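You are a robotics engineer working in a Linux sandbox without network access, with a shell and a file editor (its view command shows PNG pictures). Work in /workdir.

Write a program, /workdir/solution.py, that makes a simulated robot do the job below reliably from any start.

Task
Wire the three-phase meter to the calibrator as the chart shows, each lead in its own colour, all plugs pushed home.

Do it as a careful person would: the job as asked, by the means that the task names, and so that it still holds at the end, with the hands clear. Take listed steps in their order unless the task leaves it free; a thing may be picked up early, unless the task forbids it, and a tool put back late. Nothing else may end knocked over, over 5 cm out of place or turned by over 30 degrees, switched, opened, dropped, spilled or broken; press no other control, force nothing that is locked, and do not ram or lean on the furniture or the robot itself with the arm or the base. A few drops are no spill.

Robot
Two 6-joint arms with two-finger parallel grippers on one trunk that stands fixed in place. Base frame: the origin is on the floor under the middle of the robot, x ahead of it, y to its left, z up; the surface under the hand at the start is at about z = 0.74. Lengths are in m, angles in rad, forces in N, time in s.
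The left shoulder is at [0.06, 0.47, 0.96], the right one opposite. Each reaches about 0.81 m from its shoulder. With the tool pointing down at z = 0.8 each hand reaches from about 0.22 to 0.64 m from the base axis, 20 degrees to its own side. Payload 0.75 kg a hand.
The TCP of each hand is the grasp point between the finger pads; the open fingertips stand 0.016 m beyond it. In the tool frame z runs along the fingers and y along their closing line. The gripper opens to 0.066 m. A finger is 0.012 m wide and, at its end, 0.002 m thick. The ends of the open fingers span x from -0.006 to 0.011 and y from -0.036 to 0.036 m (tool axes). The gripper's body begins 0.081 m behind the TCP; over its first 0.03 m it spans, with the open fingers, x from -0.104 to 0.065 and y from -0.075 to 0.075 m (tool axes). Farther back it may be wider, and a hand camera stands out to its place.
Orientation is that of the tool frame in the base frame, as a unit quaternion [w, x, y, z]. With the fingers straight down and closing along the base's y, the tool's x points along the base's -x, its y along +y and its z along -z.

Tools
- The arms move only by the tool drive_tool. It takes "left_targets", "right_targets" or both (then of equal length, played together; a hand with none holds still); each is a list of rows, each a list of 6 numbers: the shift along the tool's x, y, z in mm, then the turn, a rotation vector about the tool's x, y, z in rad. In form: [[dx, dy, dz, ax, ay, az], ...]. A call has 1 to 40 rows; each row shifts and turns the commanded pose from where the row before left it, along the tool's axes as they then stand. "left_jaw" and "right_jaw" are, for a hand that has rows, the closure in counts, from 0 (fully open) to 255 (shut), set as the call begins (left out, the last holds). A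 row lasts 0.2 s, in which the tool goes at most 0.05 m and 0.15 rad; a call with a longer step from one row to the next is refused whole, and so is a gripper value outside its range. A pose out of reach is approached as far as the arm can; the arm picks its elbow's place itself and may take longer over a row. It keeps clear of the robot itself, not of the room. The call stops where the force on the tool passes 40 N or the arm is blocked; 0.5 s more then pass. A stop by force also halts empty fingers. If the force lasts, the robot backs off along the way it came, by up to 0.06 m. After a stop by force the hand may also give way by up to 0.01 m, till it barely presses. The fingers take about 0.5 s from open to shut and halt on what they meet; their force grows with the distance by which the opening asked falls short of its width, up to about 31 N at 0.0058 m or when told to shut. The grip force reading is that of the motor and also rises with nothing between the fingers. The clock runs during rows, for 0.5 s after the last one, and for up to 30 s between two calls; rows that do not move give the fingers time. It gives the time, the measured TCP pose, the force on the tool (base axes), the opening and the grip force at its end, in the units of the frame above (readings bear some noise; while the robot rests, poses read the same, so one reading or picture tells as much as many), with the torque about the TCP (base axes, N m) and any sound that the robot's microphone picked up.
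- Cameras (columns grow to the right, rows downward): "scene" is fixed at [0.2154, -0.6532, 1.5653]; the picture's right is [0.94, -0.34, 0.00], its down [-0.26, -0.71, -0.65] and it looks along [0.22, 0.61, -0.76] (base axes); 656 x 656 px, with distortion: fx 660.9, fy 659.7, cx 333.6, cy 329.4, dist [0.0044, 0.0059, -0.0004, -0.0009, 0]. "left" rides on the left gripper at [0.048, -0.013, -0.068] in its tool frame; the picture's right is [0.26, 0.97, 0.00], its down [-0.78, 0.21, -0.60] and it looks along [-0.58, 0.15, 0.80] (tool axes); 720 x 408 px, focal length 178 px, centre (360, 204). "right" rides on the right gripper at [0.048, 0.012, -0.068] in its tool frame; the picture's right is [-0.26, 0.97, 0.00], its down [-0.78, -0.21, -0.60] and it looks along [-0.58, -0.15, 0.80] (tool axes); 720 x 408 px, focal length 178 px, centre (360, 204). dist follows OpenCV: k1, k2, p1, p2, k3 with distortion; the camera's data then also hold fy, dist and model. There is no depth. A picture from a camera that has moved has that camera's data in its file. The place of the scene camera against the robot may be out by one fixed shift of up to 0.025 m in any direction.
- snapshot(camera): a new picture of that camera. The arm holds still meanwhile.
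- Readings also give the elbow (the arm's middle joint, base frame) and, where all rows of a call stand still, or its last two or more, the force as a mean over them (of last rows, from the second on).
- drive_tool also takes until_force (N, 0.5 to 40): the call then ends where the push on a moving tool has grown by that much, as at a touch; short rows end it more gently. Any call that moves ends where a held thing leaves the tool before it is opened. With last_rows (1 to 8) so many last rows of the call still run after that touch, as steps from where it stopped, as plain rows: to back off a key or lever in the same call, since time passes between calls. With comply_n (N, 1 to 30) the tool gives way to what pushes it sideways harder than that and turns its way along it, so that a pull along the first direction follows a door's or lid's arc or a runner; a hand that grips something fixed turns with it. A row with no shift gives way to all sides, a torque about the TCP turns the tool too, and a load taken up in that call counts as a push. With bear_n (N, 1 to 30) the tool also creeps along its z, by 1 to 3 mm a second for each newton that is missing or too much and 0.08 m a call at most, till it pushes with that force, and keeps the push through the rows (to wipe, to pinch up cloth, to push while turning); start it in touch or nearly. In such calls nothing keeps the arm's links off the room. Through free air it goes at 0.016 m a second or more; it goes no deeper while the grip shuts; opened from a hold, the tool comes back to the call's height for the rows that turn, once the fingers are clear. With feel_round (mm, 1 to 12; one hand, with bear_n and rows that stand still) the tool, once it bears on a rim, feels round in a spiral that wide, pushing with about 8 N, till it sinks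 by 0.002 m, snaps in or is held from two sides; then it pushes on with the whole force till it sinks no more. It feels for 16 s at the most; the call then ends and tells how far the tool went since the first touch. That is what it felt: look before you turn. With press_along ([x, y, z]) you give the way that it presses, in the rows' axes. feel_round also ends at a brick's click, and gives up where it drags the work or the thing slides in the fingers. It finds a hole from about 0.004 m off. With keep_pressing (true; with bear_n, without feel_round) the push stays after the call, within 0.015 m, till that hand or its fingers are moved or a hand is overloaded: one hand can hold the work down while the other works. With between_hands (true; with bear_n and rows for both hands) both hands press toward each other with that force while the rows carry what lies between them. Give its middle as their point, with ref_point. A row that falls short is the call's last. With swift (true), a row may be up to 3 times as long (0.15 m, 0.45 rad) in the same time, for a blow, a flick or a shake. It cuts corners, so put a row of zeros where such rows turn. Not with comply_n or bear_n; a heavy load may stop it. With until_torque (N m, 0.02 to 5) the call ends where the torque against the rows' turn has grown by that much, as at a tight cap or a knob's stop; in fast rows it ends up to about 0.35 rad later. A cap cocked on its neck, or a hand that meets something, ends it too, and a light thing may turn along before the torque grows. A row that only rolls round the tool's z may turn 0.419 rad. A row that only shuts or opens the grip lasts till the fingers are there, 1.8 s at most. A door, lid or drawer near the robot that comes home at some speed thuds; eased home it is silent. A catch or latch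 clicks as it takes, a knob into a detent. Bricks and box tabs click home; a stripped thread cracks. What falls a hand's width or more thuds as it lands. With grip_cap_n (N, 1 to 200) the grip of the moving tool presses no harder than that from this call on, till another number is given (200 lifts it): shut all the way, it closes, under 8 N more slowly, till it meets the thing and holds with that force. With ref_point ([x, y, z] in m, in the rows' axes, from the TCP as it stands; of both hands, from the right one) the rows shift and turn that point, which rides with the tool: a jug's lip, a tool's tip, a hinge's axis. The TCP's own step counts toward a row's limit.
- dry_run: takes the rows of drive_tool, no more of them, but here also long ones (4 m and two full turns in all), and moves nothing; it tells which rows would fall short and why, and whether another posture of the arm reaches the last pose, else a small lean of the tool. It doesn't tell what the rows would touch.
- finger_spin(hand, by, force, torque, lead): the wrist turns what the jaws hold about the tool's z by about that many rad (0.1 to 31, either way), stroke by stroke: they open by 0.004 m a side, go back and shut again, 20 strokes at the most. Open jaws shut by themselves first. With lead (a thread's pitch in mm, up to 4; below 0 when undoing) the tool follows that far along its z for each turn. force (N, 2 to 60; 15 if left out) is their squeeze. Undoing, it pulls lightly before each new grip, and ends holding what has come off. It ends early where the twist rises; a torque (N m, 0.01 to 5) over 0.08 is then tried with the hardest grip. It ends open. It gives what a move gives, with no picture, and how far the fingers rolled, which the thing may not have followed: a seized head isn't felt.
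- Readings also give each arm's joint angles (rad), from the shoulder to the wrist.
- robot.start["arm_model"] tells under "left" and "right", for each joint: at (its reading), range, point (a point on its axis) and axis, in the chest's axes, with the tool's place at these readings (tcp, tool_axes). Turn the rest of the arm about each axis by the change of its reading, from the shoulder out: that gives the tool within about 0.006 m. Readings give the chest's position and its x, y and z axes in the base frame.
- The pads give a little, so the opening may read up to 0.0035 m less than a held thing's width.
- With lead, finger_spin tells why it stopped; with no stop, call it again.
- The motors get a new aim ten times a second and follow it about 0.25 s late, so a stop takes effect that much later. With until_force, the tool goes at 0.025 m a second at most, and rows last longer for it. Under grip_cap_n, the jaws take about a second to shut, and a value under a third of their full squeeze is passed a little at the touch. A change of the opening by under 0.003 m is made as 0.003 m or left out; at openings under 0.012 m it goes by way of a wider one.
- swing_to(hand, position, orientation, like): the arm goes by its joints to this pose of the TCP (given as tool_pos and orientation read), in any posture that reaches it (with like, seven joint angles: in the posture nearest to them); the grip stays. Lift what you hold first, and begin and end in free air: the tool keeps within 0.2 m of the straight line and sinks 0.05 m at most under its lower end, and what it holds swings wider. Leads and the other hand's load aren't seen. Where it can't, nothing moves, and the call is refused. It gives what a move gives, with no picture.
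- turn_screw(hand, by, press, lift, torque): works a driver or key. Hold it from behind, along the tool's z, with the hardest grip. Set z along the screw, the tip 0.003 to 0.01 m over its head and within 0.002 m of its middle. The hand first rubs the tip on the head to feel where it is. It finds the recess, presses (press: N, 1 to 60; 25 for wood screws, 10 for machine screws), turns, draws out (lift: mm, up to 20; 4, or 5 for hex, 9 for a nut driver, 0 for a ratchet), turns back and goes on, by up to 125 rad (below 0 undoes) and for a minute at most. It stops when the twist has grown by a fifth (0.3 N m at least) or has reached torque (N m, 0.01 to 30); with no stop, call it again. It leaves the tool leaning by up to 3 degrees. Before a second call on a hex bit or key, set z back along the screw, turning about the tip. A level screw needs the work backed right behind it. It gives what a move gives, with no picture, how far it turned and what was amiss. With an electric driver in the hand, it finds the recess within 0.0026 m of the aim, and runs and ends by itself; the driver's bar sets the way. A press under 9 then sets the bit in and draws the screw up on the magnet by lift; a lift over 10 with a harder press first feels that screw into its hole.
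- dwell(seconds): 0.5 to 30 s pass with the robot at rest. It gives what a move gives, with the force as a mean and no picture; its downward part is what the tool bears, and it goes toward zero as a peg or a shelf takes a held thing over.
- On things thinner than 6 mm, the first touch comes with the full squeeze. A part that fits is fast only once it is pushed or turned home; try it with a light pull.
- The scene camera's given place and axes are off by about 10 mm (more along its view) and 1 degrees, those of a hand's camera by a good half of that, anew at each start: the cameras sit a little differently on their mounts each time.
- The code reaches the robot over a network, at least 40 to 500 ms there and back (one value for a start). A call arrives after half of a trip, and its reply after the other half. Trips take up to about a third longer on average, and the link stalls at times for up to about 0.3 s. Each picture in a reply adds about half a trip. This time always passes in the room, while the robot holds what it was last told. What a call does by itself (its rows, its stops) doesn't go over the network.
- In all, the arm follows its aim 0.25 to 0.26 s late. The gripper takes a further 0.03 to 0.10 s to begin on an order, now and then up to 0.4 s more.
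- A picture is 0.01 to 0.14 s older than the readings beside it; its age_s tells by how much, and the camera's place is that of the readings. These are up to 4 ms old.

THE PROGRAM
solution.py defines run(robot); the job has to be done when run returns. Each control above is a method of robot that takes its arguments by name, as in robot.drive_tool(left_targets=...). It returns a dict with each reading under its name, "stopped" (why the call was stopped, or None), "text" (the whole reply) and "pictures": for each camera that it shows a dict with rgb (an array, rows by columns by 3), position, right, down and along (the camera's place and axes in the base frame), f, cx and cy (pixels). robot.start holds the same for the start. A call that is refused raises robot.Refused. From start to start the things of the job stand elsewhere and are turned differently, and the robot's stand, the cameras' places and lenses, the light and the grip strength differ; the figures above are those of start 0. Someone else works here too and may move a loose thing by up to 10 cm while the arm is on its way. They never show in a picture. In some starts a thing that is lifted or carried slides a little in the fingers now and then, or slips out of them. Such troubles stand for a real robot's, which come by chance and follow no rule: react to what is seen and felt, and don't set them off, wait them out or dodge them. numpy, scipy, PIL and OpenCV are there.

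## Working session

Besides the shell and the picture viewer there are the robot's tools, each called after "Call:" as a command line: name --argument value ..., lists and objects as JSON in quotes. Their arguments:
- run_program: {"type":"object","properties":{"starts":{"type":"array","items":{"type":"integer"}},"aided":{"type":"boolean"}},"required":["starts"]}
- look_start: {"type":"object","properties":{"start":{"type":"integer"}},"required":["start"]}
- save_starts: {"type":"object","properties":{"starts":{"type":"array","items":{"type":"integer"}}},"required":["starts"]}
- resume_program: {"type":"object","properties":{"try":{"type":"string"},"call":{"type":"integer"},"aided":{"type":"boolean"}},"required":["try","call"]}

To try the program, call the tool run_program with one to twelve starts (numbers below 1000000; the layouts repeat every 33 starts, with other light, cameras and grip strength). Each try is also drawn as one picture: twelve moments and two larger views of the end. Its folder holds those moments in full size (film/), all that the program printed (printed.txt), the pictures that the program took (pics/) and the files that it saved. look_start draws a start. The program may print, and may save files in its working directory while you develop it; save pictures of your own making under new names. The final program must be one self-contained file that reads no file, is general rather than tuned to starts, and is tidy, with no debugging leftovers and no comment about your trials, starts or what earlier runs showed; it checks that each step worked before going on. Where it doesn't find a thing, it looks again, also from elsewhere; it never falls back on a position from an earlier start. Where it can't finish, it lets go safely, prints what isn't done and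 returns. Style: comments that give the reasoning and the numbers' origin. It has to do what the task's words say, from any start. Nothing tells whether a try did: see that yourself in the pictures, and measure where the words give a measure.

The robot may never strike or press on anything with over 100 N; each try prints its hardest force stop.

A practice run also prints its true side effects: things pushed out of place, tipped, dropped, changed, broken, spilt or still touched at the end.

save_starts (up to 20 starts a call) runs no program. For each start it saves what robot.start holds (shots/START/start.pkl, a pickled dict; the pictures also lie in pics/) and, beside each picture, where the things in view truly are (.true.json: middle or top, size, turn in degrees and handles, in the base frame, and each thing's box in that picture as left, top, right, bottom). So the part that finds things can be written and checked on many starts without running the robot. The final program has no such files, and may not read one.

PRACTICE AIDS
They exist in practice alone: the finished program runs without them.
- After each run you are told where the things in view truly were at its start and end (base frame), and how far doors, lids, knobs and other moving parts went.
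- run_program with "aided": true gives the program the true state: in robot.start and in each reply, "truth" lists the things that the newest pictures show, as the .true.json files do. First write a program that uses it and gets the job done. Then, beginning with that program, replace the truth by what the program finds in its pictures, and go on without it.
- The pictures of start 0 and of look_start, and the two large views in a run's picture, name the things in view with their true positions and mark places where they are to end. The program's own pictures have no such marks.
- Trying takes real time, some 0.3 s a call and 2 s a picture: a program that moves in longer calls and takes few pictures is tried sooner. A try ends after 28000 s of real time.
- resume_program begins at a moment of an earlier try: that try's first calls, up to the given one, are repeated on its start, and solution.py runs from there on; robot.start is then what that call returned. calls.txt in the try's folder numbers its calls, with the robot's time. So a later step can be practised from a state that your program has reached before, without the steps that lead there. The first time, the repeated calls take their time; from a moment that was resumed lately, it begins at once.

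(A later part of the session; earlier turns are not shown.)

View /workdir/tmp/a.png

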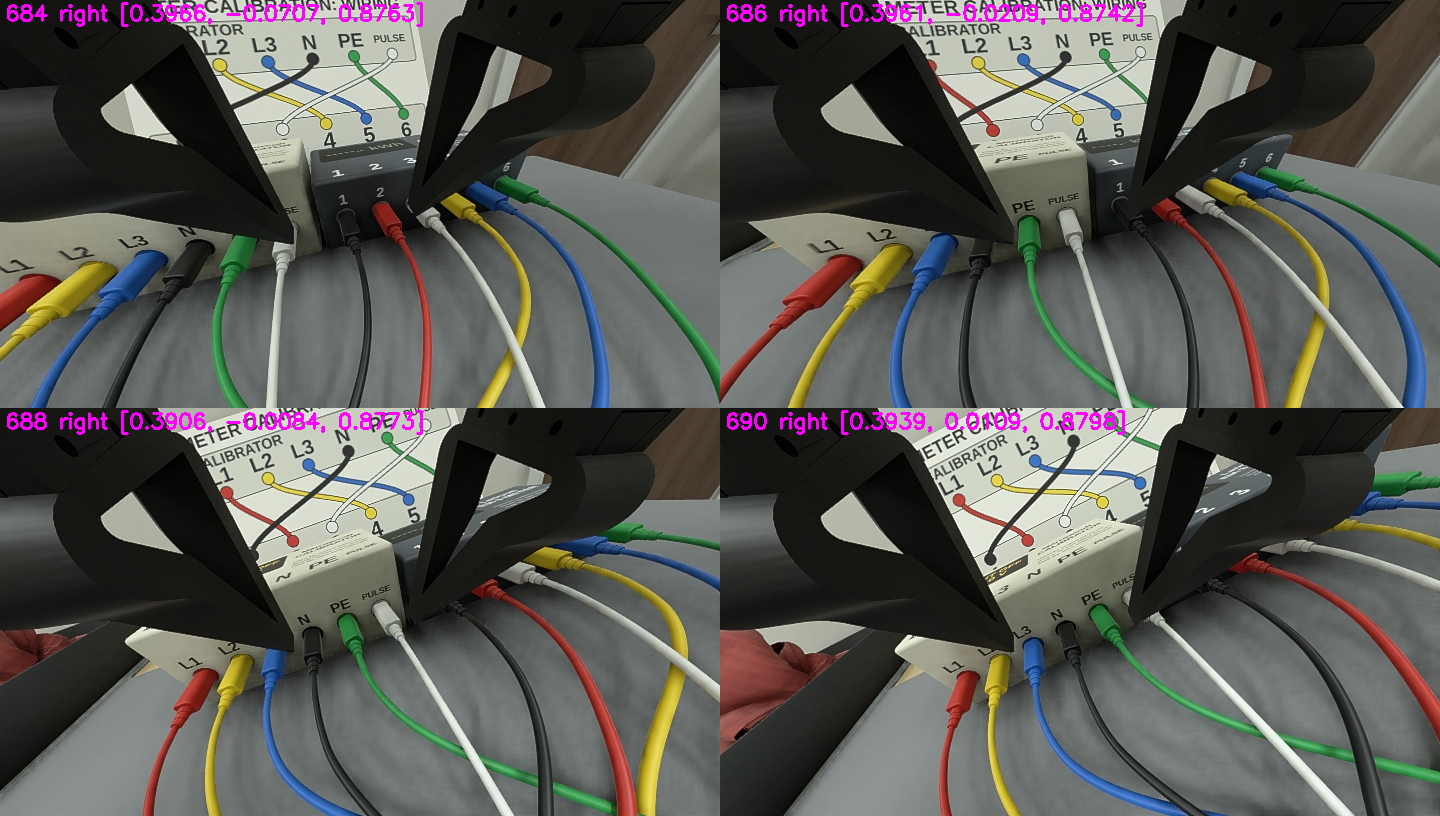

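```bash
cd /workdir && sed -n 1330,1789p solution.py
```

```text
                if agree > (0.9 if doubted else 0.68) and all(apart(plug, T) > 11 * MM for T in known):
                    found.append((plug, sights))
                    known.append(plug)
                if len(found) == count:
                    found.sort(key=lambda entry: -entry[0][1, 3])
                    self.loose[colour] = [plug for plug, _ in found]
                    return found
        raise Trouble(f"a {colour} plug isn't to be found")

    def second_look(self, shot, plug):
        """A picture of a plug from 5 cm or more beside the first, for its height."""
        arm = shot.arm if plug[1, 3] * shot.arm.side > -0.06 else self.other(shot.arm)
        # Toward the middle of the strip beside the units, where neither they nor the table's end hide it.
        way = np.sign(self.bench.middle[1, 3] + 0.31 * arm.side - plug[1, 3])
        point = plug[:3, 3] + [0, 0.06 * way, 0]
        if abs(point[1] - shot.hand[1, 3]) < 0.05:
            point[1] = shot.hand[1, 3] + 0.06 * way * (1 if abs(plug[1, 3]) < 0.1 else -1)
        return self.overlook(point, arm)

    def list_leads(self):
        """The colours in the order to work in. On each side the lead nearest the units goes
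        first, so that none is drawn across another that still waits; of the two sides, the one
        whose lead has farther to span, while the mat is still clear."""
        middle = self.bench.middle
        shots = [self.overlook(apply(middle, (0.02, y, 0))) for y in (0.29, 0.35, -0.29, -0.35)]
        sides, order = ([], []), []
        for colour in COLOURS:
            plugs = self.loose[colour]
            seen = [entry for shot in shots for entry in self.sight(shot, colour).lying()]
            for clear, plug in sorted(seen, key=first, reverse=True):
                if clear > 0.7 and len(plugs) < 2 and all(apart(plug, other) > 12 * MM for other in plugs):
                    plugs.append(plug)
            y = np.mean([apply(inverse(middle), plug[:3, 3])[1] for plug in plugs] or [-1])
            sides[int(y < 0)].append((abs(y), colour))
        for side in sides:
            side.sort()
        while any(sides):
            order.append(max(filter(None, sides), key=lambda side: self.span(side[0][1])).pop(0)[1])
        return order

    def update_neighbours(self, shot, plug):
        """The loose plugs within a finger's sweep of this one may have been dragged about."""
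        for colour, plugs in self.loose.items():
            for k, last in enumerate(plugs):
                if 12 * MM < apart(last, plug) < 70 * MM:
                    seen = [T for clear, T in self.sight(shot, colour).lying()
                            if clear > 0.7 and apart(T, plug) > 10 * MM]
                    plugs[k] = min(seen, key=lambda T: apart(T, last), default=last)

    def check_held(self, arm):
        """Fingers that have shut on nothing have lost their plug, somewhere under the hand."""
        if arm.gap < 3 * MM:
            colour, self.held = self.held, None
            self.loose[colour].append(arm.pose())
            raise Trouble(f"the {colour} plug has slipped out of the fingers")

    def check_grip(self, shot):
        """Updates the held plug's pose in the hand from a picture: it may have slid or tipped."""
        self.check_held(shot.arm)
        sights, expected = [Sight(shot, self.bench, self.held)], shot.hand @ self.grip

        def seek(most, step, shifts, spread):
            pitches = np.radians(range(-most, most + 1, step))
            poses = [nudge(expected, [0, 0, 0, 0, pitch, 0]) for pitch in pitches]
            return fit(sights, search(sights, poses, shifts), spread)

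        # One picture tells the height badly and the slope to 2 degrees, no better than they are
        # known from the mat. So a new slope counts as far as it suits the picture better.
        level, plug = fit(sights, expected, [1.5 * MM, 0.2 * MM, 0.05 * MM, 0.01, 0.002, 0.005])
        agree, tipped = seek(16, 2, box(np.arange(-5, 5.1, 0.5), [0], [0]),
                             [1.5 * MM, 0.2 * MM, 0.3 * MM, 0.01, 0.05, 0.005])
        plug = between(plug, tipped, np.clip((agree - level + 0.05) / 0.3, 0, 1))
        agree = max(agree, level)
        if agree < 0.6:     # it may be somewhere else altogether
            clearer, slid = seek(40, 4, box(range(-16, 17), [0], range(-8, 9)),
                                 [2 * MM, 0.3 * MM, 2 * MM, 0.02, 0.08, 0.01])
            plug = slid if clearer > agree + 0.3 else plug if agree > 0.35 else expected
        self.grip = inverse(shot.hand) @ plug

    def views(self, colour, unit):
        """Up to three pictures of a socket from over it, each with whether it shows its ring free.
        They keep the unit's place up to date, as it slides a little under the pushes."""
        home = self.home(colour, unit)
        for arm in self.working, self.other(self.working):
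            hand = best_grasp(arm, home, None, [], self.bench.mat)[1]
            if hand is not None:
                break
        else:
            raise Trouble(f"no hand gets at the {colour} socket of the {UNITS[unit]}")
        # A steep view tells best how far a plug stands out, a flat one whether a ring is free.
        for back, height in ((20 * MM, 35 * MM), (5 * MM, 50 * MM), (35 * MM, 28 * MM)):
            view = drawn(backed(hand, height), home, back)
            if arm is self.working and apart(arm.pose(), view) < 0.08:
                arm.move(view, gap=OPEN, stride=15 * MM)
            else:
                self.travel(arm, view, OPEN)
            shot = arm.look()
            self.bench.track(self.screened(shot), unit)
            socket = self.bench.socket(unit, self.wiring[colour][unit])
            free = measure_ring(self.screened(shot, but=(colour, unit)), socket, 2 * MM)[1]
            yield shot, free > 0.74     # circles explain 0.8 of a free ring, 0.7 at most of a filled one

    def examine(self, colour, unit):
        """Looks at a plug in its socket. Returns how far it stands out in the picture that shows
        it most clearly, None if none does."""
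        end, readings, empty = (colour, unit), [], 0
        for shot, free in self.views(*end):
            home, sights = self.home(*end), [self.sight(shot, colour, but=end)]
            start = search(sights, [nudge(home, [0, 0, 0, roll, 0, 0]) for roll in (0, 0.4, -0.4)],
                           box(np.arange(-14, 3, 0.5), [0], [0]))
            agree, plug = fit(sights, start, [2 * MM, 0.3 * MM, 0.3 * MM, 0.2, 0.03, 0.03])
            empty += free
            if agree > 0.55:
                readings.append((agree, -(inverse(home) @ plug)[0, 3]))
                if max(readings)[1] < 2 * MM and not empty:
                    break
        if empty > max(len(readings), 1):
            del self.fitted[end]
            self.heard.discard(end)
            self.loose[colour].append(drawn(home, home, 70 * MM))
            raise Trouble(f"the {colour} plug isn't in its socket of the {UNITS[unit]}")
        return max(readings)[1] if readings else None

    def judge(self, colour, unit):
        """Takes note of whether a plug is home. Short of its snap it stands out by 4 mm or more,
        which pictures tell to about 2 mm: so what has been heard settles the doubtful cases."""
        out, heard = self.examine(colour, unit), (colour, unit) in self.heard
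        limit = 1.5 * MM if not heard else 3 * MM if any(arm.popped for arm in self.arms) else 5 * MM
        self.fitted[colour, unit] = heard if out is None else bool(out < limit)

    # ------------------------------------------------------------------ handling

    def close_on(self, arm, colour, plug, hand):
        """Lowers the hand the last 3 cm round a plug and shuts it."""
        # Short steps in one direction, since each tells where the joints come to rest.
        for height in (22, 14, 7):
            arm.move(backed(hand, height * MM), gap=GAP, stride=5 * MM)
        arm.move(hand, stride=4 * MM, learn=False)
        miss = apply(inverse(hand), arm.pose()[:3, 3])
        if miss[2] < -4 * MM:
            raise Trouble(f"the fingers met something beside the {colour} plug")
        arm.set_fingers(0)
        if not THICK - 3.5 * MM < arm.gap < THICK + MM:     # the pads give by up to 3.5 mm
            raise Trouble(f"the fingers shut to {arm.gap / MM:.1f} mm on the {colour} plug")
        self.held, self.grip = colour, grip_of(arm.pose(), plug)

    def let_go(self, arm, gap=None):
        """Opens the fingers no wider than there is room for, and draws them up, opening on to gap."""
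        arm.relax()
        arm.set_fingers(max(GAP - 2 * MM, arm.gap))
        self.held = None
        arm.move(backed(arm.pose(), 35 * MM), gap=gap, stride=6 * MM, learn=False)

    def pick(self, arm, colour, plug, sights, hand, target):
        """Takes a plug up from the mat, after a last look from close by."""
        self.travel(arm, backed(hand, 45 * MM), 30 * MM)
        arm.move(backed(hand, 30 * MM), stride=5 * MM)
        shot = arm.look()
        self.update_neighbours(shot, plug)
        last, close = plug, self.sight(shot, colour)
        plug = locate([close, *sights], search([close], [last], box(range(-6, 7), range(-4, 5), [0])))[1]
        agree = fit([close], plug, np.multiply(FLAT, 0.2))[0]
        if agree < 0.55:
            self.mistaken.append((colour, last))
            raise Trouble(f"the {colour} plug isn't where it was seen")
        self.loose[colour] = [T for T in self.loose[colour] if T is not last] + [plug]
        cost, closer = best_grasp(arm, plug, target, self.obstacles(but=plug), self.bench.mat)
        if cost == np.inf:
            raise Trouble(f"there is no room to take the {colour} plug")
        if askew(closer, hand) > 0.08 or apart(closer, hand) > 5 * MM:
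            arm.move(backed(closer, 30 * MM), stride=8 * MM)
        self.close_on(arm, colour, plug, closer)
        self.loose[colour].pop()
        arm.move(backed(closer, 35 * MM), stride=8 * MM, learn=False)

    def hold_for(self, arm, target):
        """The hand's pose that brings the held plug to target."""
        cost, hand = best_hold(arm, self.grip, target, self.obstacles(but=target), spare=False)
        if cost == np.inf:
            raise Trouble(f"the {self.held} plug sits too badly in the fingers")
        return hand

    def insert(self, arm, colour, unit):
        """Puts the held plug into its socket."""
        home = self.home(colour, unit)
        self.carry(arm, drawn(self.hold_for(arm, home), home, 75 * MM, 25 * MM))
        # The socket takes a pin that is 2 mm off. Its height is what a picture tells least well.
        for height in (0, 0, 3 * MM, -3 * MM):
            shot = arm.look()
            self.check_grip(shot)
            self.bench.track(self.screened(shot), unit)
            home = self.home(colour, unit)
            hand = lifted(self.hold_for(arm, home), height)
            # The pin is 15 mm long: glide up to 5 mm from the panel, then some of it in, gently.
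            arm.move(drawn(hand, home, 45 * MM, 5 * MM), stride=8 * MM)
            for distance in (36, 30, 25, 20):
                arm.move(drawn(hand, home, distance * MM), stride=5 * MM)
            self.check_held(arm)
            friction = arm.force
            arm.press(drawn(hand, home, 9 * MM), 4 * home[:3, 0], 5)
            if self.push(arm, colour, unit, hand, friction):
                return
            arm.relax()
            arm.move(drawn(hand, home, 30 * MM), drawn(hand, home, 55 * MM, 12 * MM),
                     stride=8 * MM, learn=False)
        raise Trouble(f"the {colour} plug's pin doesn't find its socket")

    def push(self, arm, colour, unit, hand, friction):
        """Pushes a plug harder and harder till it snaps home, then lets go of it and looks.
        False, with the plug still held, if its pin doesn't get well into the socket.

        Rocking it about its pin lets it in with a few newtons less; from 17 N on it is also
        swayed by 1 degree, in case it is cocked. More than that would walk the unit about."""
        home = self.home(colour, unit)
        mouth = home @ frame((FRONT, 0, 0))
        extra, arm.snapped = np.zeros(3), False
        for level in range(8, 30, 3):       # push fits take up to 24 N; the fingers hold about 30
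            # On the panel the pin holds it 15 mm short; far past home, it has met no socket.
            short = (hand - arm.pose())[:3, 3] @ home[:3, 0]
            if short > (13.5 * MM if level == 8 else 12 * MM) or short < -4 * MM and level < 17:
                return False
            if short < -4 * MM:             # the plug slides in the fingers, or the unit on the mat
                break
            # The snap comes 3 mm before home. Aimed farther ahead than that, the arm, which is
            # stiffest along its own length, would bear sideways and cock the plug.
            aim = drawn(hand, home, max(short - 3 * MM, 3 * MM))
            turns = [np.multiply([0.08, *[0.02 * (level > 16)] * 2], [np.sin(a), np.sin(a), np.cos(a)])
                     for a in np.arange(8) * np.pi / 2]
            force = arm.sparing(level * home[:3, 0])
            sway = [mouth @ frame(axes=turn(t)) @ inverse(mouth) @ aim for t in turns]
            steady = self.attempt(arm.press, aim, force + extra, 2, sway)
            if arm.snapped or not steady or arm.gap < 3 * MM:
                break
            extra += 0.3 * (force + arm.force - friction)       # makes up for what the joints swallow
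        if not arm.snapped and arm.gap > 3 * MM:        # with under half of its pin in, it would fall
            arm.relax()
            self.check_grip(arm.look())
            if (inverse(home) @ arm.pose() @ self.grip)[0, 3] < -8 * MM:
                return False
        self.fitted[colour, unit] = arm.snapped
        if arm.snapped:
            self.heard.add((colour, unit))
        self.let_go(arm)
        self.judge(colour, unit)
        return True

    def reseat(self, colour, unit):
        """Takes a new grip on a plug that isn't home, as its socket holds it, and pushes again."""
        out = self.examine(colour, unit)
        home = self.home(colour, unit)
        plug = drawn(home, home, 5 * MM if out is None else out)
        cost, hand, arm = self.who_takes(plug, home)
        if cost == np.inf:
            raise Trouble(f"no hand can push the {colour} plug home")
        self.travel(arm, backed(hand, 30 * MM), 30 * MM)
        self.close_on(arm, colour, plug, hand)
        if not self.push(arm, colour, unit, frame((home - plug)[:3, 3]) @ arm.pose(), np.zeros(3)):
            self.let_go(arm)

    def lay(self, arm, spot):
        """Lays the held plug on the mat."""
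        self.carry(arm, lifted(self.hold_for(arm, spot), 40 * MM))
        self.check_grip(arm.look())
        hand = self.hold_for(arm, spot)
        hand = lifted(hand, max(MM - clearance(hand, self.bench.middle, FLOOR), 0))
        arm.move(lifted(hand, 12 * MM), stride=8 * MM)
        arm.move(hand, stride=4 * MM, learn=False)
        self.loose[self.held].append(spot)
        self.let_go(arm, OPEN)      # its lead may twist it so that it would jam between the fingers

    # ------------------------------------------------------------------ deciding

    def who_takes(self, plug, target):
        """(awkwardness, hand, arm) of the best way to take a plug to target in one go."""
        obstacles = self.obstacles(but=plug)
        return min((best_grasp(arm, plug, target, obstacles, self.bench.mat) + (arm,) for arm in self.arms),
                   key=lambda way: way[0] + 5 * (way[2] is not self.working))

    def choose_spot(self, shots, grip, colour, unit, plug, other):
        """Where the arm that took these pictures had best lay a plug for the arm that reaches
        its socket: on bare mat, near enough to the other end of its lead, and not in its way."""
        arm, middle = shots[0].arm, self.bench.middle
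        home, other_home = self.home(colour, unit), self.home(colour, 1 - unit)
        onward = np.sign(home[1, 3] - other_home[1, 3])
        # The way that its lead would have it point; taken past its other end, it comes out of a loop.
        natural = onward * (90 if onward * (plug[1, 3] - other[1, 3]) < 0 else 40)
        taker = arm if arm.ease(hand_at(home[:3, 3], 25, 0, 10 * -arm.side)) > 0.04 else self.other(arm)
        clutter = np.fmax.reduce([self.sight(shot, "black").clutter() for shot in shots])
        clutter = np.nan_to_num(clutter, nan=0.3)       # what is unseen may well be covered
        # The plug, the fingers, and 15 mm more ahead: let go, it is pushed on by its lead.
        footprint = box(range(-26, 46, 2), range(-22, 23, 2), [0])
        weight = np.exp(-0.5 * (((footprint - [6 * MM, 0, 0])[:, :2] / [24 * MM, 15 * MM]) ** 2).sum(1))
        spots = []
        for x, y, yaw in itertools.product(np.arange(-0.18, -0.085, 0.01), np.arange(-0.14, 0.141, 0.01),
                                           natural + np.arange(-60, 31, 15) * onward):
            spot = frame((middle[0, 3] + x, y, self.bench.mat + THICK / 2), turn(np.radians(yaw) * UP))
            cells = (apply(inverse(middle) @ spot, footprint)[:, 1::-1] - [MAT[1][0], MAT[0][0]]) / MM
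            covered = sample(clutter, cells) @ weight / weight.sum()
            drag, short = max(apart(spot, other) - SLACK, 0), max(onward * (other_home[1, 3] - y) - 0.02, 0)
            # Right behind the lead's other socket, the lead would hang down between the fingers.
            beneath = max(0.03 - abs(other_home[1, 3] - y), 0)
            # On the scale of awkwardness, a lead under the plug counts about as much as 0.2 m of drag.
            cost = 250 * covered + 150 * drag + 300 * short + 1500 * beneath + 0.2 * abs(yaw - natural)
            spots.append((cost, spot))
        best = (np.inf, None)
        obstacles = self.obstacles()
        for cost, spot in sorted(spots, key=first):
            if cost > best[0] - 8:      # the hands' share of the cost is hardly ever less
                break
            # It also turns by up to 25 degrees: the other hand must still get at it.
            turned = [nudge(spot, [0.01, 0, 0, 0, 0, angle]) for angle in (-0.45, 0.45)]
            ease = min(taker.ease(hand_on(T, 22, -6 * taker.side, self.bench.mat)) for T in turned)
            if ease > 0.04:
                cost += 600 * max(0.065 - ease, 0) + best_hold(arm, grip, spot, obstacles)[0]
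                if cost < best[0]:
                    best = (cost, spot)
        if best[1] is None:
            raise Trouble("there is no place to lay the plug")
        return best[1]

    def drawback(self, colour, plug, unit, other, direct):
        """What speaks against moving this plug toward that unit before the lead's other plug.
        The weights only rank the harms; direct is whether it needs no handing over."""
        home = self.home(colour, unit)
        leftward = np.sign(home[1, 3] - self.home(colour, 1 - unit)[1, 3])
        # Taken past the other plug, it would bury that one under its lead.
        beyond = other[1, 3] - home[1, 3]
        passes = (plug[1, 3] - other[1, 3]) * beyond > 0 and abs(beyond) > 0.06
        # The left plug in the right unit makes a loop, which takes about 0.2 m of spare lead.
        looped = (plug[1, 3] - other[1, 3]) * leftward < 0
        # The other plug, dragged along, mustn't get under those that are already in their sockets.
        dragged = home + (other - home) * SLACK / apart(home, other)
        snagged = (apart(home, other) > SLACK
                   and any(apart(dragged, self.home(*end)) < 0.075 for end in self.fitted))
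        return (6 * passes + looped * (1 if self.span(colour) < 0.16 else 8)
                + (4 * snagged if direct else 2) + apart(home, other))

    def step(self, colour):
        """Moves one plug of a lead: into its socket if it can, else within reach of the other arm."""
        units = [unit for unit in UNITS if (colour, unit) not in self.fitted]
        for unit in UNITS:      # someone may move a bare unit, and a caught lead may have dragged either
            if not self.errand or unit in units and not self.plugged(unit):
                self.refind(unit)
        found = self.find(colour, len(units))
        options = []
        for (k, (plug, sights)), unit in itertools.product(enumerate(found), units):
            home = self.home(colour, unit)
            cost, hand, arm = self.who_takes(plug, home)
            other = found[1 - k][0] if len(found) == 2 else self.home(colour, 1 - unit)
            drawback = self.drawback(colour, plug, unit, other, cost < np.inf)
            options.append((drawback, plug, sights, unit, other, hand, arm))
        _, plug, sights, unit, other, hand, arm = min(options, key=first)
        home = self.home(colour, unit)
        self.errand = colour, unit, plug, other
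        if hand is not None:
            self.use(arm)
            if not (any(free for _, free in self.views(colour, unit)) or self.refind(unit)):
                raise Trouble(f"the {UNITS[unit]} isn't to be found")
            self.pick(arm, colour, plug, sights, hand, self.home(colour, unit))
            self.insert(arm, colour, unit)
            return
        _, hand, arm = self.who_takes(plug, None)
        if hand is None:
            raise Trouble(f"no hand can take the {colour} plug where it lies")
        shots = [self.overlook(self.before_panels(back, arm.side * y, 0), arm)
                 for back, y in ((0.15, 0), (0.07, 0.02))]
        spot = self.choose_spot(shots, grip_of(hand, plug), *self.errand)
        hand = best_grasp(arm, plug, spot, self.obstacles(but=plug), self.bench.mat)[1]
        self.pick(arm, colour, plug, sights, hand, spot)
        self.lay(arm, spot)

    # ---------------------------------------------------------- seeing it through

    def free_hand(self):
        """After a trouble: a plug that is still held is laid down, and the fingers are drawn up.
        If its lead is caught, it isn't taken to a better place first."""
        arm = self.working
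        if self.held and self.errand and arm.gap > 3 * MM:
            try:
                arm.relax()
                self.carry(arm, hand_at(self.before_panels(0.12, 0.04 * arm.side, 0.11), 10))
                self.lay(arm, self.choose_spot([arm.look()], self.grip, *self.errand))
                return
            except Trouble as trouble:
                print(trouble)
        if self.held:       # as low as the fingers go, so that it doesn't fall
            self.loose[self.held].append(arm.pose())
            drop = clearance(arm.pose(), self.bench.middle, FLOOR) - 4 * MM
            self.attempt(arm.move, lifted(arm.pose(), -drop), stride=8 * MM, learn=False)
        if arm.gap < 45 * MM:       # the fingers are narrowed only when they are down among the plugs
            self.attempt(self.let_go, arm)

    @staticmethod
    def attempt(action, *args, **named):
        """Tells whether an action went through; if not, says why."""
        try:
            action(*args, **named)
            return True
        except Trouble as trouble:
            print(trouble)
            return False

    def wire(self, colour):
        """Works on a lead till both its plugs are home: three steps, if nothing goes wrong."""
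        ends, pushed, troubles = [(colour, unit) for unit in UNITS], [], 0
        for _ in range(12):
            if sum(arm.knocks for arm in self.arms) > 5:    # going on would only do harm
                raise Trouble("the hands keep meeting things where there should be none")
            proud = [end for end in ends if self.fitted.get(end) is False and pushed.count(end) < 2]
            if troubles == 4 or not proud and all(end in self.fitted for end in ends):
                return
            pushed += proud[:1]
            if not (self.attempt(self.reseat, *proud[0]) if proud else self.attempt(self.step, colour)):
                troubles += 1
                self.free_hand()

    def prepare(self):
        """All the looking that is done before anything is touched."""
        self.bench = Bench()
        for arm in self.arms[::-1]:
            self.calibrate(arm)
        self.learn_wiring()
        self.order = self.list_leads()

    def undone(self):
        return [end for end in itertools.product(COLOURS, UNITS) if not self.fitted.get(end)]

    def work(self):
        """The whole job; what fails is tried again in up to two more rounds."""
        if not any(self.attempt(self.prepare) for _ in range(3)):
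            return
        for _ in range(3):
            for colour in self.order:
                self.wire(colour)
            # Later leads may have tugged at earlier ones: every plug is looked at once more.
            for end in sorted(self.fitted, key=lambda end: -self.working.side * self.home(*end)[1, 3]):
                self.attempt(self.judge, *end)
            if not self.undone():
                return

    def finish(self):
        """Clears the hands and tells how the job stands."""
        if self.held:
            self.free_hand()
        for _ in range(2):
            if self.attempt(self.park, self.working):
                break
        for colour, unit in self.undone():
            print(f"not done: the {colour} lead's plug isn't home in the {UNITS[unit]}")
        if not self.undone():
            print("all twelve plugs are home")


def run(robot):
    job = Job(robot)
    try:
        job.work()
    except Exception as error:      # whatever stops the work, the hands have to let go and clear
        print(f"stopped: {error!r}")
    job.finish()
```

```bash
cd /workdir
python -c "
print([s%33 for s in [23104, 53169, 83236, 113300, 143366, 173430, 203498, 233562, 263609, 293696, 323742, 353794]])
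print([s%33 for s in [401201,432868,465550,498222,531907,564573,607251,650929,703615,766292,839963,912641]])"; cmp solution.py tmp/final_042.py && echo same
```

```text
[4, 6, 10, 11, 14, 15, 20, 21, 5, 29, 12, 1]
[20, 7, 19, 21, 13, 9, 18, 4, 22, 32, 14, 26]
same
```

Call:
run_program --starts '[401201,432868,465550,498222,531907,564573,607251,650929,703615,766292,839963,912641]'

```text
start 401201: the program ran to its end; ended at 1126 s after 673 calls; force stops 0; side effects: none; picture: runs/043_start401201/film.png
truly, at the start (base frame, m): red lead middle [0.434, 0.241, 0.751]; red plug middle [0.559, 0.255, 0.754], turned -90.0 degrees; red plug middle [0.559, 0.227, 0.754], turned -90.0 degrees; yellow lead middle [0.434, -0.325, 0.751]; yellow plug middle [0.559, -0.311, 0.754], turned -90.0 degrees; yellow plug middle [0.559, -0.339, 0.754], turned -90.0 degrees; blue lead middle [0.434, 0.297, 0.751]; blue plug middle [0.559, 0.311, 0.754], turned -90.0 degrees; blue plug middle [0.559, 0.283, 0.754], turned -90.0 degrees; black lead middle [0.434, -0.437, 0.751]; black plug middle [0.559, -0.423, 0.754], turned -90.0 degrees; black plug middle [0.559, -0.451, 0.754], turned -90.0 degrees; green lead middle [0.434, 0.185, 0.751]; green plug middle [0.559, 0.199, 0.754], turned -90.0 degrees; green plug middle [0.559, 0.171, 0.754], turned -90.0 degrees; white lead middle [0.434, -0.381, 0.751]
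truly, at the end (base frame, m): red lead middle [0.408, -0.008, 0.767]; red plug middle [0.514, 0.115, 0.784], turned -90.0 degrees; red plug middle [0.514, -0.126, 0.784], turned -90.0 degrees; yellow lead middle [0.416, -0.051, 0.766]; yellow plug middle [0.514, 0.083, 0.784], turned -90.0 degrees; yellow plug middle [0.514, -0.19, 0.784], turned -91.0 degrees; blue lead middle [0.414, -0.087, 0.77]; blue plug middle [0.514, 0.051, 0.784], turned -89.0 degrees; blue plug middle [0.514, -0.222, 0.784], turned -90.0 degrees; black lead middle [0.4, -0.037, 0.771]; black plug middle [0.514, -0.094, 0.784], turned -90.0 degrees; black plug middle [0.515, 0.019, 0.784], turned -90.0 degrees; green lead middle [0.408, -0.138, 0.767]; green plug middle [0.514, -0.013, 0.784], turned -90.0 degrees; green plug middle [0.514, -0.254, 0.784], turned -90.0 degrees; white lead middle [0.393, -0.095, 0.766]
the green plug sits too badly in the fingers
all twelve plugs are home

start 432868: the program ran to its end; ended at 1197 s after 654 calls; force stops 0; side effects: none; picture: runs/043_start432868/film.png
truly, at the start (base frame, m): red lead middle [0.434, 0.241, 0.751]; red plug middle [0.559, 0.255, 0.754], turned -90.0 degrees; red plug middle [0.559, 0.227, 0.754], turned -90.0 degrees; yellow lead middle [0.434, -0.325, 0.751]; yellow plug middle [0.559, -0.311, 0.754], turned -90.0 degrees; yellow plug middle [0.559, -0.339, 0.754], turned -90.0 degrees; blue lead middle [0.434, 0.297, 0.751]; blue plug middle [0.559, 0.311, 0.754], turned -90.0 degrees; blue plug middle [0.559, 0.283, 0.754], turned -90.0 degrees; black lead middle [0.434, -0.437, 0.751]; black plug middle [0.559, -0.423, 0.754], turned -90.0 degrees; black plug middle [0.559, -0.451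, 0.754], turned -90.0 degrees; green lead middle [0.434, 0.185, 0.751]; green plug middle [0.559, 0.199, 0.754], turned -90.0 degrees; green plug middle [0.559, 0.171, 0.754], turned -90.0 degrees; white lead middle [0.434, -0.381, 0.751]
truly, at the end (base frame, m): red lead middle [0.409, -0.007, 0.767]; red plug middle [0.515, 0.115, 0.784], turned -90.0 degrees; red plug middle [0.515, -0.125, 0.784], turned -90.0 degrees; yellow lead middle [0.416, -0.052, 0.766]; yellow plug middle [0.515, 0.083, 0.784], turned -90.0 degrees; yellow plug middle [0.515, -0.189, 0.784], turned -91.0 degrees; blue lead middle [0.415, -0.087, 0.77]; blue plug middle [0.515, 0.051, 0.784], turned -89.0 degrees; blue plug middle [0.515, -0.221, 0.784], turned -91.0 degrees; black lead middle [0.401, -0.035, 0.771]; black plug middle [0.515, -0.093, 0.784], turned -90.0 degrees; black plug middle [0.515, 0.019, 0.784], turned -90.0 degrees; green lead middle [0.408, -0.138, 0.767]; green plug middle [0.515, -0.013, 0.784], turned -90.0 degrees; green plug middle [0.515, -0.253, 0.784], turned -91.0 degrees; white lead middle [0.393, -0.095, 0.766]
all twelve plugs are home

start 465550: the program ran to its end; ended at 1186 s after 609 calls; force stops 0; side effects: none; picture: runs/043_start465550/film.png
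truly, at the start (base frame, m): red lead middle [0.434, 0.191, 0.751]; red plug middle [0.559, 0.205, 0.754], turned -90.0 degrees; red plug middle [0.559, 0.177, 0.754], turned -90.0 degrees; yellow lead middle [0.434, -0.375, 0.751]; yellow plug middle [0.559, -0.361, 0.754], turned -90.0 degrees; yellow plug middle [0.559, -0.389, 0.754], turned -90.0 degrees; blue lead middle [0.434, 0.247, 0.751]; blue plug middle [0.559, 0.261, 0.754], turned -90.0 degrees; blue plug middle [0.559, 0.233, 0.754], turned -90.0 degrees; black lead middle [0.434, -0.487, 0.751]; black plug middle [0.559, -0.473, 0.754], turned -90.0 degrees; black plug middle [0.559, -0.501, 0.754], turned -90.0 degrees; green lead middle [0.434, 0.135, 0.751]; green plug middle [0.559, 0.149, 0.754], turned -90.0 degrees; green plug middle [0.559, 0.121, 0.754], turned -90.0 degrees; white lead middle [0.434, -0.431, 0.751]
truly, at the end (base frame, m): red lead middle [0.408, -0.059, 0.767]; red plug middle [0.514, 0.065, 0.784], turned -90.0 degrees; red plug middle [0.514, -0.176, 0.784], turned -91.0 degrees; yellow lead middle [0.415, -0.101, 0.766]; yellow plug middle [0.514, 0.033, 0.784], turned -89.0 degrees; yellow plug middle [0.514, -0.24, 0.784], turned -91.0 degrees; blue lead middle [0.414, -0.137, 0.771]; blue plug middle [0.514, 0.001, 0.784], turned -90.0 degrees; blue plug middle [0.514, -0.272, 0.784], turned -90.0 degrees; black lead middle [0.4, -0.086, 0.771]; black plug middle [0.514, -0.144, 0.784], turned -90.0 degrees; black plug middle [0.514, -0.031, 0.784], turned -90.0 degrees; green lead middle [0.408, -0.187, 0.767]; green plug middle [0.514, -0.063, 0.784], turned -90.0 degrees; green plug middle [0.514, -0.304, 0.784], turned -90.0 degrees; white lead middle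 [0.392, -0.147, 0.767]
all twelve plugs are home

start 498222: the program ran to its end; ended at 1170 s after 659 calls; force stops 0; side effects: none; picture: runs/043_start498222/film.png
truly, at the start (base frame, m): red lead middle [0.434, 0.191, 0.751]; red plug middle [0.559, 0.205, 0.754], turned -90.0 degrees; red plug middle [0.559, 0.177, 0.754], turned -90.0 degrees; yellow lead middle [0.434, -0.375, 0.751]; yellow plug middle [0.559, -0.361, 0.754], turned -90.0 degrees; yellow plug middle [0.559, -0.389, 0.754], turned -90.0 degrees; blue lead middle [0.434, 0.247, 0.751]; blue plug middle [0.559, 0.261, 0.754], turned -90.0 degrees; blue plug middle [0.559, 0.233, 0.754], turned -90.0 degrees; black lead middle [0.434, -0.487, 0.751]; black plug middle [0.559, -0.473, 0.754], turned -90.0 degrees; black plug middle [0.559, -0.501, 0.754], turned -90.0 degrees; green lead middle [0.434, 0.135, 0.751]; green plug middle [0.559, 0.149, 0.754], turned -90.0 degrees; green plug middle [0.559, 0.121, 0.754], turned -90.0 degrees; white lead middle [0.434, -0.431, 0.751]
truly, at the end (base frame, m): red lead middle [0.409, -0.058, 0.767]; red plug middle [0.515, 0.065, 0.784], turned -90.0 degrees; red plug middle [0.515, -0.175, 0.784], turned -90.0 degrees; yellow lead middle [0.416, -0.101, 0.766]; yellow plug middle [0.515, 0.033, 0.784], turned -89.0 degrees; yellow plug middle [0.515, -0.239, 0.784], turned -91.0 degrees; blue lead middle [0.415, -0.137, 0.77]; blue plug middle [0.515, 0.001, 0.784], turned -90.0 degrees; blue plug middle [0.515, -0.271, 0.784], turned -90.0 degrees; black lead middle [0.401, -0.085, 0.771]; black plug middle [0.515, -0.143, 0.784], turned -90.0 degrees; black plug middle [0.515, -0.03, 0.784], turned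 -90.0 degrees; green lead middle [0.408, -0.187, 0.767]; green plug middle [0.515, -0.063, 0.784], turned -90.0 degrees; green plug middle [0.515, -0.303, 0.784], turned -90.0 degrees; white lead middle [0.394, -0.144, 0.767]
the red plug sits too badly in the fingers
all twelve plugs are home

start 531907: the program ran to its end; ended at 1118 s after 616 calls; force stops 0; side effects: none; picture: runs/043_start531907/film.png
truly, at the start (base frame, m): red lead middle [0.433, 0.191, 0.751]; red plug middle [0.559, 0.205, 0.754], turned -90.0 degrees; red plug middle [0.559, 0.177, 0.754], turned -90.0 degrees; yellow lead middle [0.434, -0.375, 0.751]; yellow plug middle [0.56, -0.361, 0.754], turned -90.0 degrees; yellow plug middle [0.56, -0.389, 0.754], turned -90.0 degrees; blue lead middle [0.433, 0.247, 0.751]; blue plug middle [0.559, 0.261, 0.754], turned -90.0 degrees; blue plug middle [0.559, 0.233, 0.754], turned -90.0 degrees; black lead middle [0.434, -0.487, 0.751]; black plug middle [0.56, -0.473, 0.754], turned -90.0 degrees; black plug middle [0.56, -0.501, 0.754], turned -90.0 degrees; green lead middle [0.433, 0.135, 0.751]; green plug middle [0.559, 0.149, 0.754], turned -90.0 degrees; green plug middle [0.559, 0.121, 0.754], turned -90.0 degrees; white lead middle [0.434, -0.431, 0.751]
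truly, at the end (base frame, m): red lead middle [0.408, -0.058, 0.767]; red plug middle [0.515, 0.065, 0.784], turned -90.0 degrees; red plug middle [0.515, -0.175, 0.784], turned -91.0 degrees; yellow lead middle [0.416, -0.1, 0.766]; yellow plug middle [0.515, 0.033, 0.784], turned -89.0 degrees; yellow plug middle [0.514, -0.239, 0.784], turned -91.0 degrees; blue lead middle [0.417, -0.131, 0.773]; blue plug middle [0.515, 0.001, 0.784], turned -90.0 degrees; blue plug middle [0.514, -0.271, 0.784], turned 89.0 degrees; black lead middle [0.4, -0.086, 0.773]; black plug middle [0.515, -0.143, 0.784], turned -90.0 degrees; black plug middle [0.515, -0.031, 0.784], turned -90.0 degrees; green lead middle [0.409, -0.188, 0.767]; green plug middle [0.515, -0.063, 0.784], turned -90.0 degrees; green plug middle [0.514, -0.303, 0.784], turned -91.0 degrees; white lead middle [0.393, -0.147, 0.768]
all twelve plugs are home

start 564573: the program ran to its end; ended at 1319 s after 670 calls; force stops 0; side effects: none; picture: runs/043_start564573/film.png
truly, at the start (base frame, m): red lead middle [0.433, 0.341, 0.751]; red plug middle [0.559, 0.355, 0.754], turned -90.0 degrees; red plug middle [0.559, 0.327, 0.754], turned -90.0 degrees; yellow lead middle [0.434, -0.225, 0.751]; yellow plug middle [0.56, -0.211, 0.754], turned -90.0 degrees; yellow plug middle [0.56, -0.239, 0.754], turned -90.0 degrees; blue lead middle [0.433, 0.397, 0.751]; blue plug middle [0.559, 0.411, 0.754], turned -90.0 degrees; blue plug middle [0.559, 0.383, 0.754], turned -90.0 degrees; black lead middle [0.434, -0.337, 0.751]; black plug middle [0.56, -0.323, 0.754], turned -90.0 degrees; black plug middle [0.56, -0.351, 0.754], turned -90.0 degrees; green lead middle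 [0.433, 0.285, 0.751]; green plug middle [0.559, 0.299, 0.754], turned -90.0 degrees; green plug middle [0.559, 0.271, 0.754], turned -90.0 degrees; white lead middle [0.434, -0.281, 0.751]
truly, at the end (base frame, m): red lead middle [0.408, 0.092, 0.767]; red plug middle [0.515, 0.215, 0.784], turned -90.0 degrees; red plug middle [0.515, -0.025, 0.784], turned -91.0 degrees; yellow lead middle [0.415, 0.049, 0.767]; yellow plug middle [0.515, 0.183, 0.784], turned -90.0 degrees; yellow plug middle [0.514, -0.089, 0.784], turned -91.0 degrees; blue lead middle [0.414, 0.014, 0.771]; blue plug middle [0.515, 0.151, 0.784], turned -89.0 degrees; blue plug middle [0.514, -0.121, 0.784], turned -91.0 degrees; black lead middle [0.403, 0.052, 0.77]; black plug middle [0.515, 0.007, 0.784], turned -90.0 degrees; black plug middle [0.515, 0.119, 0.784], turned -90.0 degrees; green lead middle [0.408, -0.035, 0.767]; green plug middle [0.515, 0.087, 0.784], turned -90.0 degrees; green plug middle [0.514, -0.153, 0.784], turned -91.0 degrees; white lead middle [0.394, 0.011, 0.767]
all twelve plugs are home

start 607251: the program ran to its end; ended at 1094 s after 636 calls; force stops 0; side effects: none; picture: runs/043_start607251/film.png
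truly, at the start (base frame, m): red lead middle [0.434, 0.241, 0.751]; red plug middle [0.559, 0.255, 0.754], turned -90.0 degrees; red plug middle [0.559, 0.227, 0.754], turned -90.0 degrees; yellow lead middle [0.434, -0.325, 0.751]; yellow plug middle [0.559, -0.311, 0.754], turned -90.0 degrees; yellow plug middle [0.559, -0.339, 0.754], turned -90.0 degrees; blue lead middle [0.434, 0.297, 0.751]; blue plug middle [0.559, 0.311, 0.754], turned -90.0 degrees; blue plug middle [0.559, 0.283, 0.754], turned -90.0 degrees; black lead middle [0.434, -0.437, 0.751]; black plug middle [0.559, -0.423, 0.754], turned -90.0 degrees; black plug middle [0.559, -0.451, 0.754], turned -90.0 degrees; green lead middle [0.434, 0.185, 0.751]; green plug middle [0.559, 0.199, 0.754], turned -90.0 degrees; green plug middle [0.559, 0.171, 0.754], turned -90.0 degrees; white lead middle [0.434, -0.381, 0.751]
truly, at the end (base frame, m): red lead middle [0.408, -0.008, 0.767]; red plug middle [0.514, 0.115, 0.784], turned -90.0 degrees; red plug middle [0.514, -0.126, 0.784], turned -90.0 degrees; yellow lead middle [0.415, -0.052, 0.766]; yellow plug middle [0.514, 0.083, 0.784], turned -90.0 degrees; yellow plug middle [0.514, -0.19, 0.784], turned -90.0 degrees; blue lead middle [0.414, -0.088, 0.77]; blue plug middle [0.514, 0.051, 0.784], turned -89.0 degrees; blue plug middle [0.514, -0.222, 0.784], turned -90.0 degrees; black lead middle [0.4, -0.036, 0.771]; black plug middle [0.514, -0.094, 0.784], turned -90.0 degrees; black plug middle [0.514, 0.019, 0.784], turned -90.0 degrees; green lead middle [0.408, -0.14, 0.767]; green plug middle [0.514, -0.013, 0.784], turned -90.0 degrees; green plug middle [0.514, -0.254, 0.784], turned -90.0 degrees; white lead middle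 [0.392, -0.096, 0.766]
all twelve plugs are home

start 650929: the program ran to its end; ended at 1378 s after 671 calls; force stops 0; side effects: none; picture: runs/043_start650929/film.png
truly, at the start (base frame, m): red lead middle [0.434, 0.291, 0.751]; red plug middle [0.559, 0.305, 0.754], turned -90.0 degrees; red plug middle [0.559, 0.277, 0.754], turned -90.0 degrees; yellow lead middle [0.434, -0.275, 0.751]; yellow plug middle [0.559, -0.261, 0.754], turned -90.0 degrees; yellow plug middle [0.559, -0.289, 0.754], turned -90.0 degrees; blue lead middle [0.434, 0.347, 0.751]; blue plug middle [0.559, 0.361, 0.754], turned -90.0 degrees; blue plug middle [0.559, 0.333, 0.754], turned -90.0 degrees; black lead middle [0.434, -0.387, 0.751]; black plug middle [0.559, -0.373, 0.754], turned -90.0 degrees; black plug middle [0.559, -0.401, 0.754], turned -90.0 degrees; green lead middle [0.434, 0.235, 0.751]; green plug middle [0.559, 0.249, 0.754], turned -90.0 degrees; green plug middle [0.559, 0.221, 0.754], turned -90.0 degrees; white lead middle [0.434, -0.331, 0.751]
truly, at the end (base frame, m): red lead middle [0.408, 0.041, 0.767]; red plug middle [0.515, 0.165, 0.784], turned -90.0 degrees; red plug middle [0.514, -0.076, 0.784], turned -91.0 degrees; yellow lead middle [0.415, -0.002, 0.766]; yellow plug middle [0.515, 0.133, 0.784], turned -89.0 degrees; yellow plug middle [0.514, -0.14, 0.784], turned -90.0 degrees; blue lead middle [0.414, -0.034, 0.771]; blue plug middle [0.515, 0.101, 0.784], turned -90.0 degrees; blue plug middle [0.514, -0.172, 0.784], turned -80.0 degrees; black lead middle [0.401, 0.003, 0.771]; black plug middle [0.515, -0.044, 0.784], turned -90.0 degrees; black plug middle [0.514, 0.069, 0.784], turned -90.0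 degrees; green lead middle [0.408, -0.086, 0.767]; green plug middle [0.515, 0.037, 0.784], turned -90.0 degrees; green plug middle [0.514, -0.204, 0.784], turned -90.0 degrees; white lead middle [0.393, -0.041, 0.768]
all twelve plugs are home

start 703615: the program ran to its end; ended at 1232 s after 689 calls; force stops 0; side effects: none; picture: runs/043_start703615/film.png
truly, at the start (base frame, m): red lead middle [0.434, 0.241, 0.751]; red plug middle [0.559, 0.255, 0.754], turned -90.0 degrees; red plug middle [0.559, 0.227, 0.754], turned -90.0 degrees; yellow lead middle [0.434, -0.325, 0.751]; yellow plug middle [0.559, -0.311, 0.754], turned -90.0 degrees; yellow plug middle [0.559, -0.339, 0.754], turned -90.0 degrees; blue lead middle [0.434, 0.297, 0.751]; blue plug middle [0.559, 0.311, 0.754], turned -90.0 degrees; blue plug middle [0.559, 0.283, 0.754], turned -90.0 degrees; black lead middle [0.434, -0.437, 0.751]; black plug middle [0.559, -0.423, 0.754], turned -90.0 degrees; black plug middle [0.559, -0.451, 0.754], turned -90.0 degrees; green lead middle [0.434, 0.185, 0.751]; green plug middle [0.559, 0.199, 0.754], turned -90.0 degrees; green plug middle [0.559, 0.171, 0.754], turned -90.0 degrees; white lead middle [0.434, -0.381, 0.751]
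truly, at the end (base frame, m): red lead middle [0.408, -0.01, 0.767]; red plug middle [0.514, 0.115, 0.784], turned -90.0 degrees; red plug middle [0.514, -0.126, 0.784], turned -90.0 degrees; yellow lead middle [0.415, -0.052, 0.767]; yellow plug middle [0.514, 0.083, 0.784], turned -89.0 degrees; yellow plug middle [0.514, -0.19, 0.784], turned -90.0 degrees; blue lead middle [0.414, -0.087, 0.77]; blue plug middle [0.514, 0.051, 0.784], turned -89.0 degrees; blue plug middle [0.514, -0.222, 0.784], turned -90.0 degrees; black lead middle [0.402, -0.031, 0.776]; black plug middle [0.514, 0.019, 0.784], turned -90.0 degrees; black plug middle [0.514, -0.094, 0.784], turned -90.0 degrees; green lead middle [0.408, -0.139, 0.767]; green plug middle [0.514, -0.013, 0.784], turned -90.0 degrees; green plug middle [0.514, -0.254, 0.784], turned -90.0 degrees; white lead middle [0.393, -0.096, 0.767]
the left arm was stopped: stopped in row 13 (left hand): the held thing left the tool; the commanded pose is now the measured one
the black plug sits too badly in the fingers
all twelve plugs are home

start 766292: the program ran to its end; ended at 1266 s after 650 calls; force stops 0; side effects: none; picture: runs/043_start766292/film.png
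truly, at the start (base frame, m): red lead middle [0.434, 0.241, 0.751]; red plug middle [0.559, 0.255, 0.754], turned -90.0 degrees; red plug middle [0.559, 0.227, 0.754], turned -90.0 degrees; yellow lead middle [0.434, -0.325, 0.751]; yellow plug middle [0.559, -0.311, 0.754], turned -90.0 degrees; yellow plug middle [0.559, -0.339, 0.754], turned -90.0 degrees; blue lead middle [0.434, 0.297, 0.751]; blue plug middle [0.559, 0.311, 0.754], turned -90.0 degrees; blue plug middle [0.559, 0.283, 0.754], turned -90.0 degrees; black lead middle [0.434, -0.437, 0.751]; black plug middle [0.559, -0.423, 0.754], turned -90.0 degrees; black plug middle [0.559, -0.451, 0.754], turned -90.0 degrees; green lead middle [0.434, 0.185, 0.751]; green plug middle [0.559, 0.199, 0.754], turned -90.0 degrees; green plug middle [0.559, 0.171, 0.754], turned -90.0 degrees; white lead middle [0.434, -0.381, 0.751]
truly, at the end (base frame, m): red lead middle [0.408, -0.008, 0.767]; red plug middle [0.514, 0.115, 0.784], turned -90.0 degrees; red plug middle [0.514, -0.126, 0.784], turned -90.0 degrees; yellow lead middle [0.416, -0.05, 0.766]; yellow plug middle [0.514, 0.083, 0.784], turned -90.0 degrees; yellow plug middle [0.514, -0.19, 0.784], turned -90.0 degrees; blue lead middle [0.414, -0.087, 0.77]; blue plug middle [0.514, 0.051, 0.784], turned -89.0 degrees; blue plug middle [0.514, -0.222, 0.784], turned -90.0 degrees; black lead middle [0.4, -0.036, 0.771]; black plug middle [0.514, -0.094, 0.784], turned -90.0 degrees; black plug middle [0.514, 0.019, 0.784], turned -90.0 degrees; green lead middle [0.408, -0.138, 0.767]; green plug middle [0.514, -0.013, 0.784], turned -90.0 degrees; green plug middle [0.514, -0.254, 0.784], turned -90.0 degrees; white lead middle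 [0.393, -0.095, 0.767]
all twelve plugs are home

start 839963: the program ran to its end; ended at 1151 s after 647 calls; force stops 0; side effects: none; picture: runs/043_start839963/film.png
truly, at the start (base frame, m): red lead middle [0.434, 0.241, 0.751]; red plug middle [0.559, 0.255, 0.754], turned -90.0 degrees; red plug middle [0.559, 0.227, 0.754], turned -90.0 degrees; yellow lead middle [0.434, -0.325, 0.751]; yellow plug middle [0.559, -0.311, 0.754], turned -90.0 degrees; yellow plug middle [0.559, -0.339, 0.754], turned -90.0 degrees; blue lead middle [0.434, 0.297, 0.751]; blue plug middle [0.559, 0.311, 0.754], turned -90.0 degrees; blue plug middle [0.559, 0.283, 0.754], turned -90.0 degrees; black lead middle [0.434, -0.437, 0.751]; black plug middle [0.559, -0.423, 0.754], turned -90.0 degrees; black plug middle [0.559, -0.451, 0.754], turned -90.0 degrees; green lead middle [0.434, 0.185, 0.751]; green plug middle [0.559, 0.199, 0.754], turned -90.0 degrees; green plug middle [0.559, 0.171, 0.754], turned -90.0 degrees; white lead middle [0.434, -0.381, 0.751]
truly, at the end (base frame, m): red lead middle [0.408, -0.008, 0.767]; red plug middle [0.515, 0.115, 0.784], turned -89.0 degrees; red plug middle [0.515, -0.126, 0.784], turned -90.0 degrees; yellow lead middle [0.415, -0.052, 0.767]; yellow plug middle [0.515, 0.083, 0.784], turned -89.0 degrees; yellow plug middle [0.515, -0.19, 0.784], turned -91.0 degrees; blue lead middle [0.415, -0.088, 0.77]; blue plug middle [0.515, 0.051, 0.784], turned -89.0 degrees; blue plug middle [0.515, -0.222, 0.784], turned -90.0 degrees; black lead middle [0.4, -0.035, 0.771]; black plug middle [0.515, -0.094, 0.784], turned -90.0 degrees; black plug middle [0.515, 0.019, 0.784], turned -90.0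 degrees; green lead middle [0.408, -0.139, 0.767]; green plug middle [0.515, -0.013, 0.784], turned -90.0 degrees; green plug middle [0.515, -0.254, 0.784], turned -90.0 degrees; white lead middle [0.393, -0.095, 0.767]
all twelve plugs are home

start 912641: the program ran to its end; ended at 1347 s after 670 calls; force stops 0; side effects: none; picture: runs/043_start912641/film.png
truly, at the start (base frame, m): red lead middle [0.434, 0.241, 0.751]; red plug middle [0.559, 0.255, 0.754], turned -90.0 degrees; red plug middle [0.559, 0.227, 0.754], turned -90.0 degrees; yellow lead middle [0.434, -0.325, 0.751]; yellow plug middle [0.559, -0.311, 0.754], turned -90.0 degrees; yellow plug middle [0.559, -0.339, 0.754], turned -90.0 degrees; blue lead middle [0.434, 0.297, 0.751]; blue plug middle [0.559, 0.311, 0.754], turned -90.0 degrees; blue plug middle [0.559, 0.283, 0.754], turned -90.0 degrees; black lead middle [0.434, -0.437, 0.751]; black plug middle [0.559, -0.423, 0.754], turned -90.0 degrees; black plug middle [0.559, -0.451, 0.754], turned -90.0 degrees; green lead middle [0.434, 0.185, 0.751]; green plug middle [0.559, 0.199, 0.754], turned -90.0 degrees; green plug middle [0.559, 0.171, 0.754], turned -90.0 degrees; white lead middle [0.434, -0.381, 0.751]
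truly, at the end (base frame, m): red lead middle [0.408, -0.008, 0.767]; red plug middle [0.515, 0.115, 0.784], turned -90.0 degrees; red plug middle [0.515, -0.126, 0.784], turned -90.0 degrees; yellow lead middle [0.416, -0.052, 0.767]; yellow plug middle [0.515, 0.083, 0.784], turned -90.0 degrees; yellow plug middle [0.515, -0.19, 0.784], turned -91.0 degrees; blue lead middle [0.415, -0.087, 0.77]; blue plug middle [0.515, 0.051, 0.784], turned -90.0 degrees; blue plug middle [0.514, -0.222, 0.784], turned -91.0 degrees; black lead middle [0.4, -0.036, 0.771]; black plug middle [0.515, -0.094, 0.784], turned -90.0 degrees; black plug middle [0.515, 0.019, 0.784], turned -90.0 degrees; green lead middle [0.408, -0.139, 0.767]; green plug middle [0.515, -0.013, 0.784], turned -90.0 degrees; green plug middle [0.514, -0.254, 0.784], turned -90.0 degrees; white lead middle [0.393, -0.095, 0.766]
all twelve plugs are home
```

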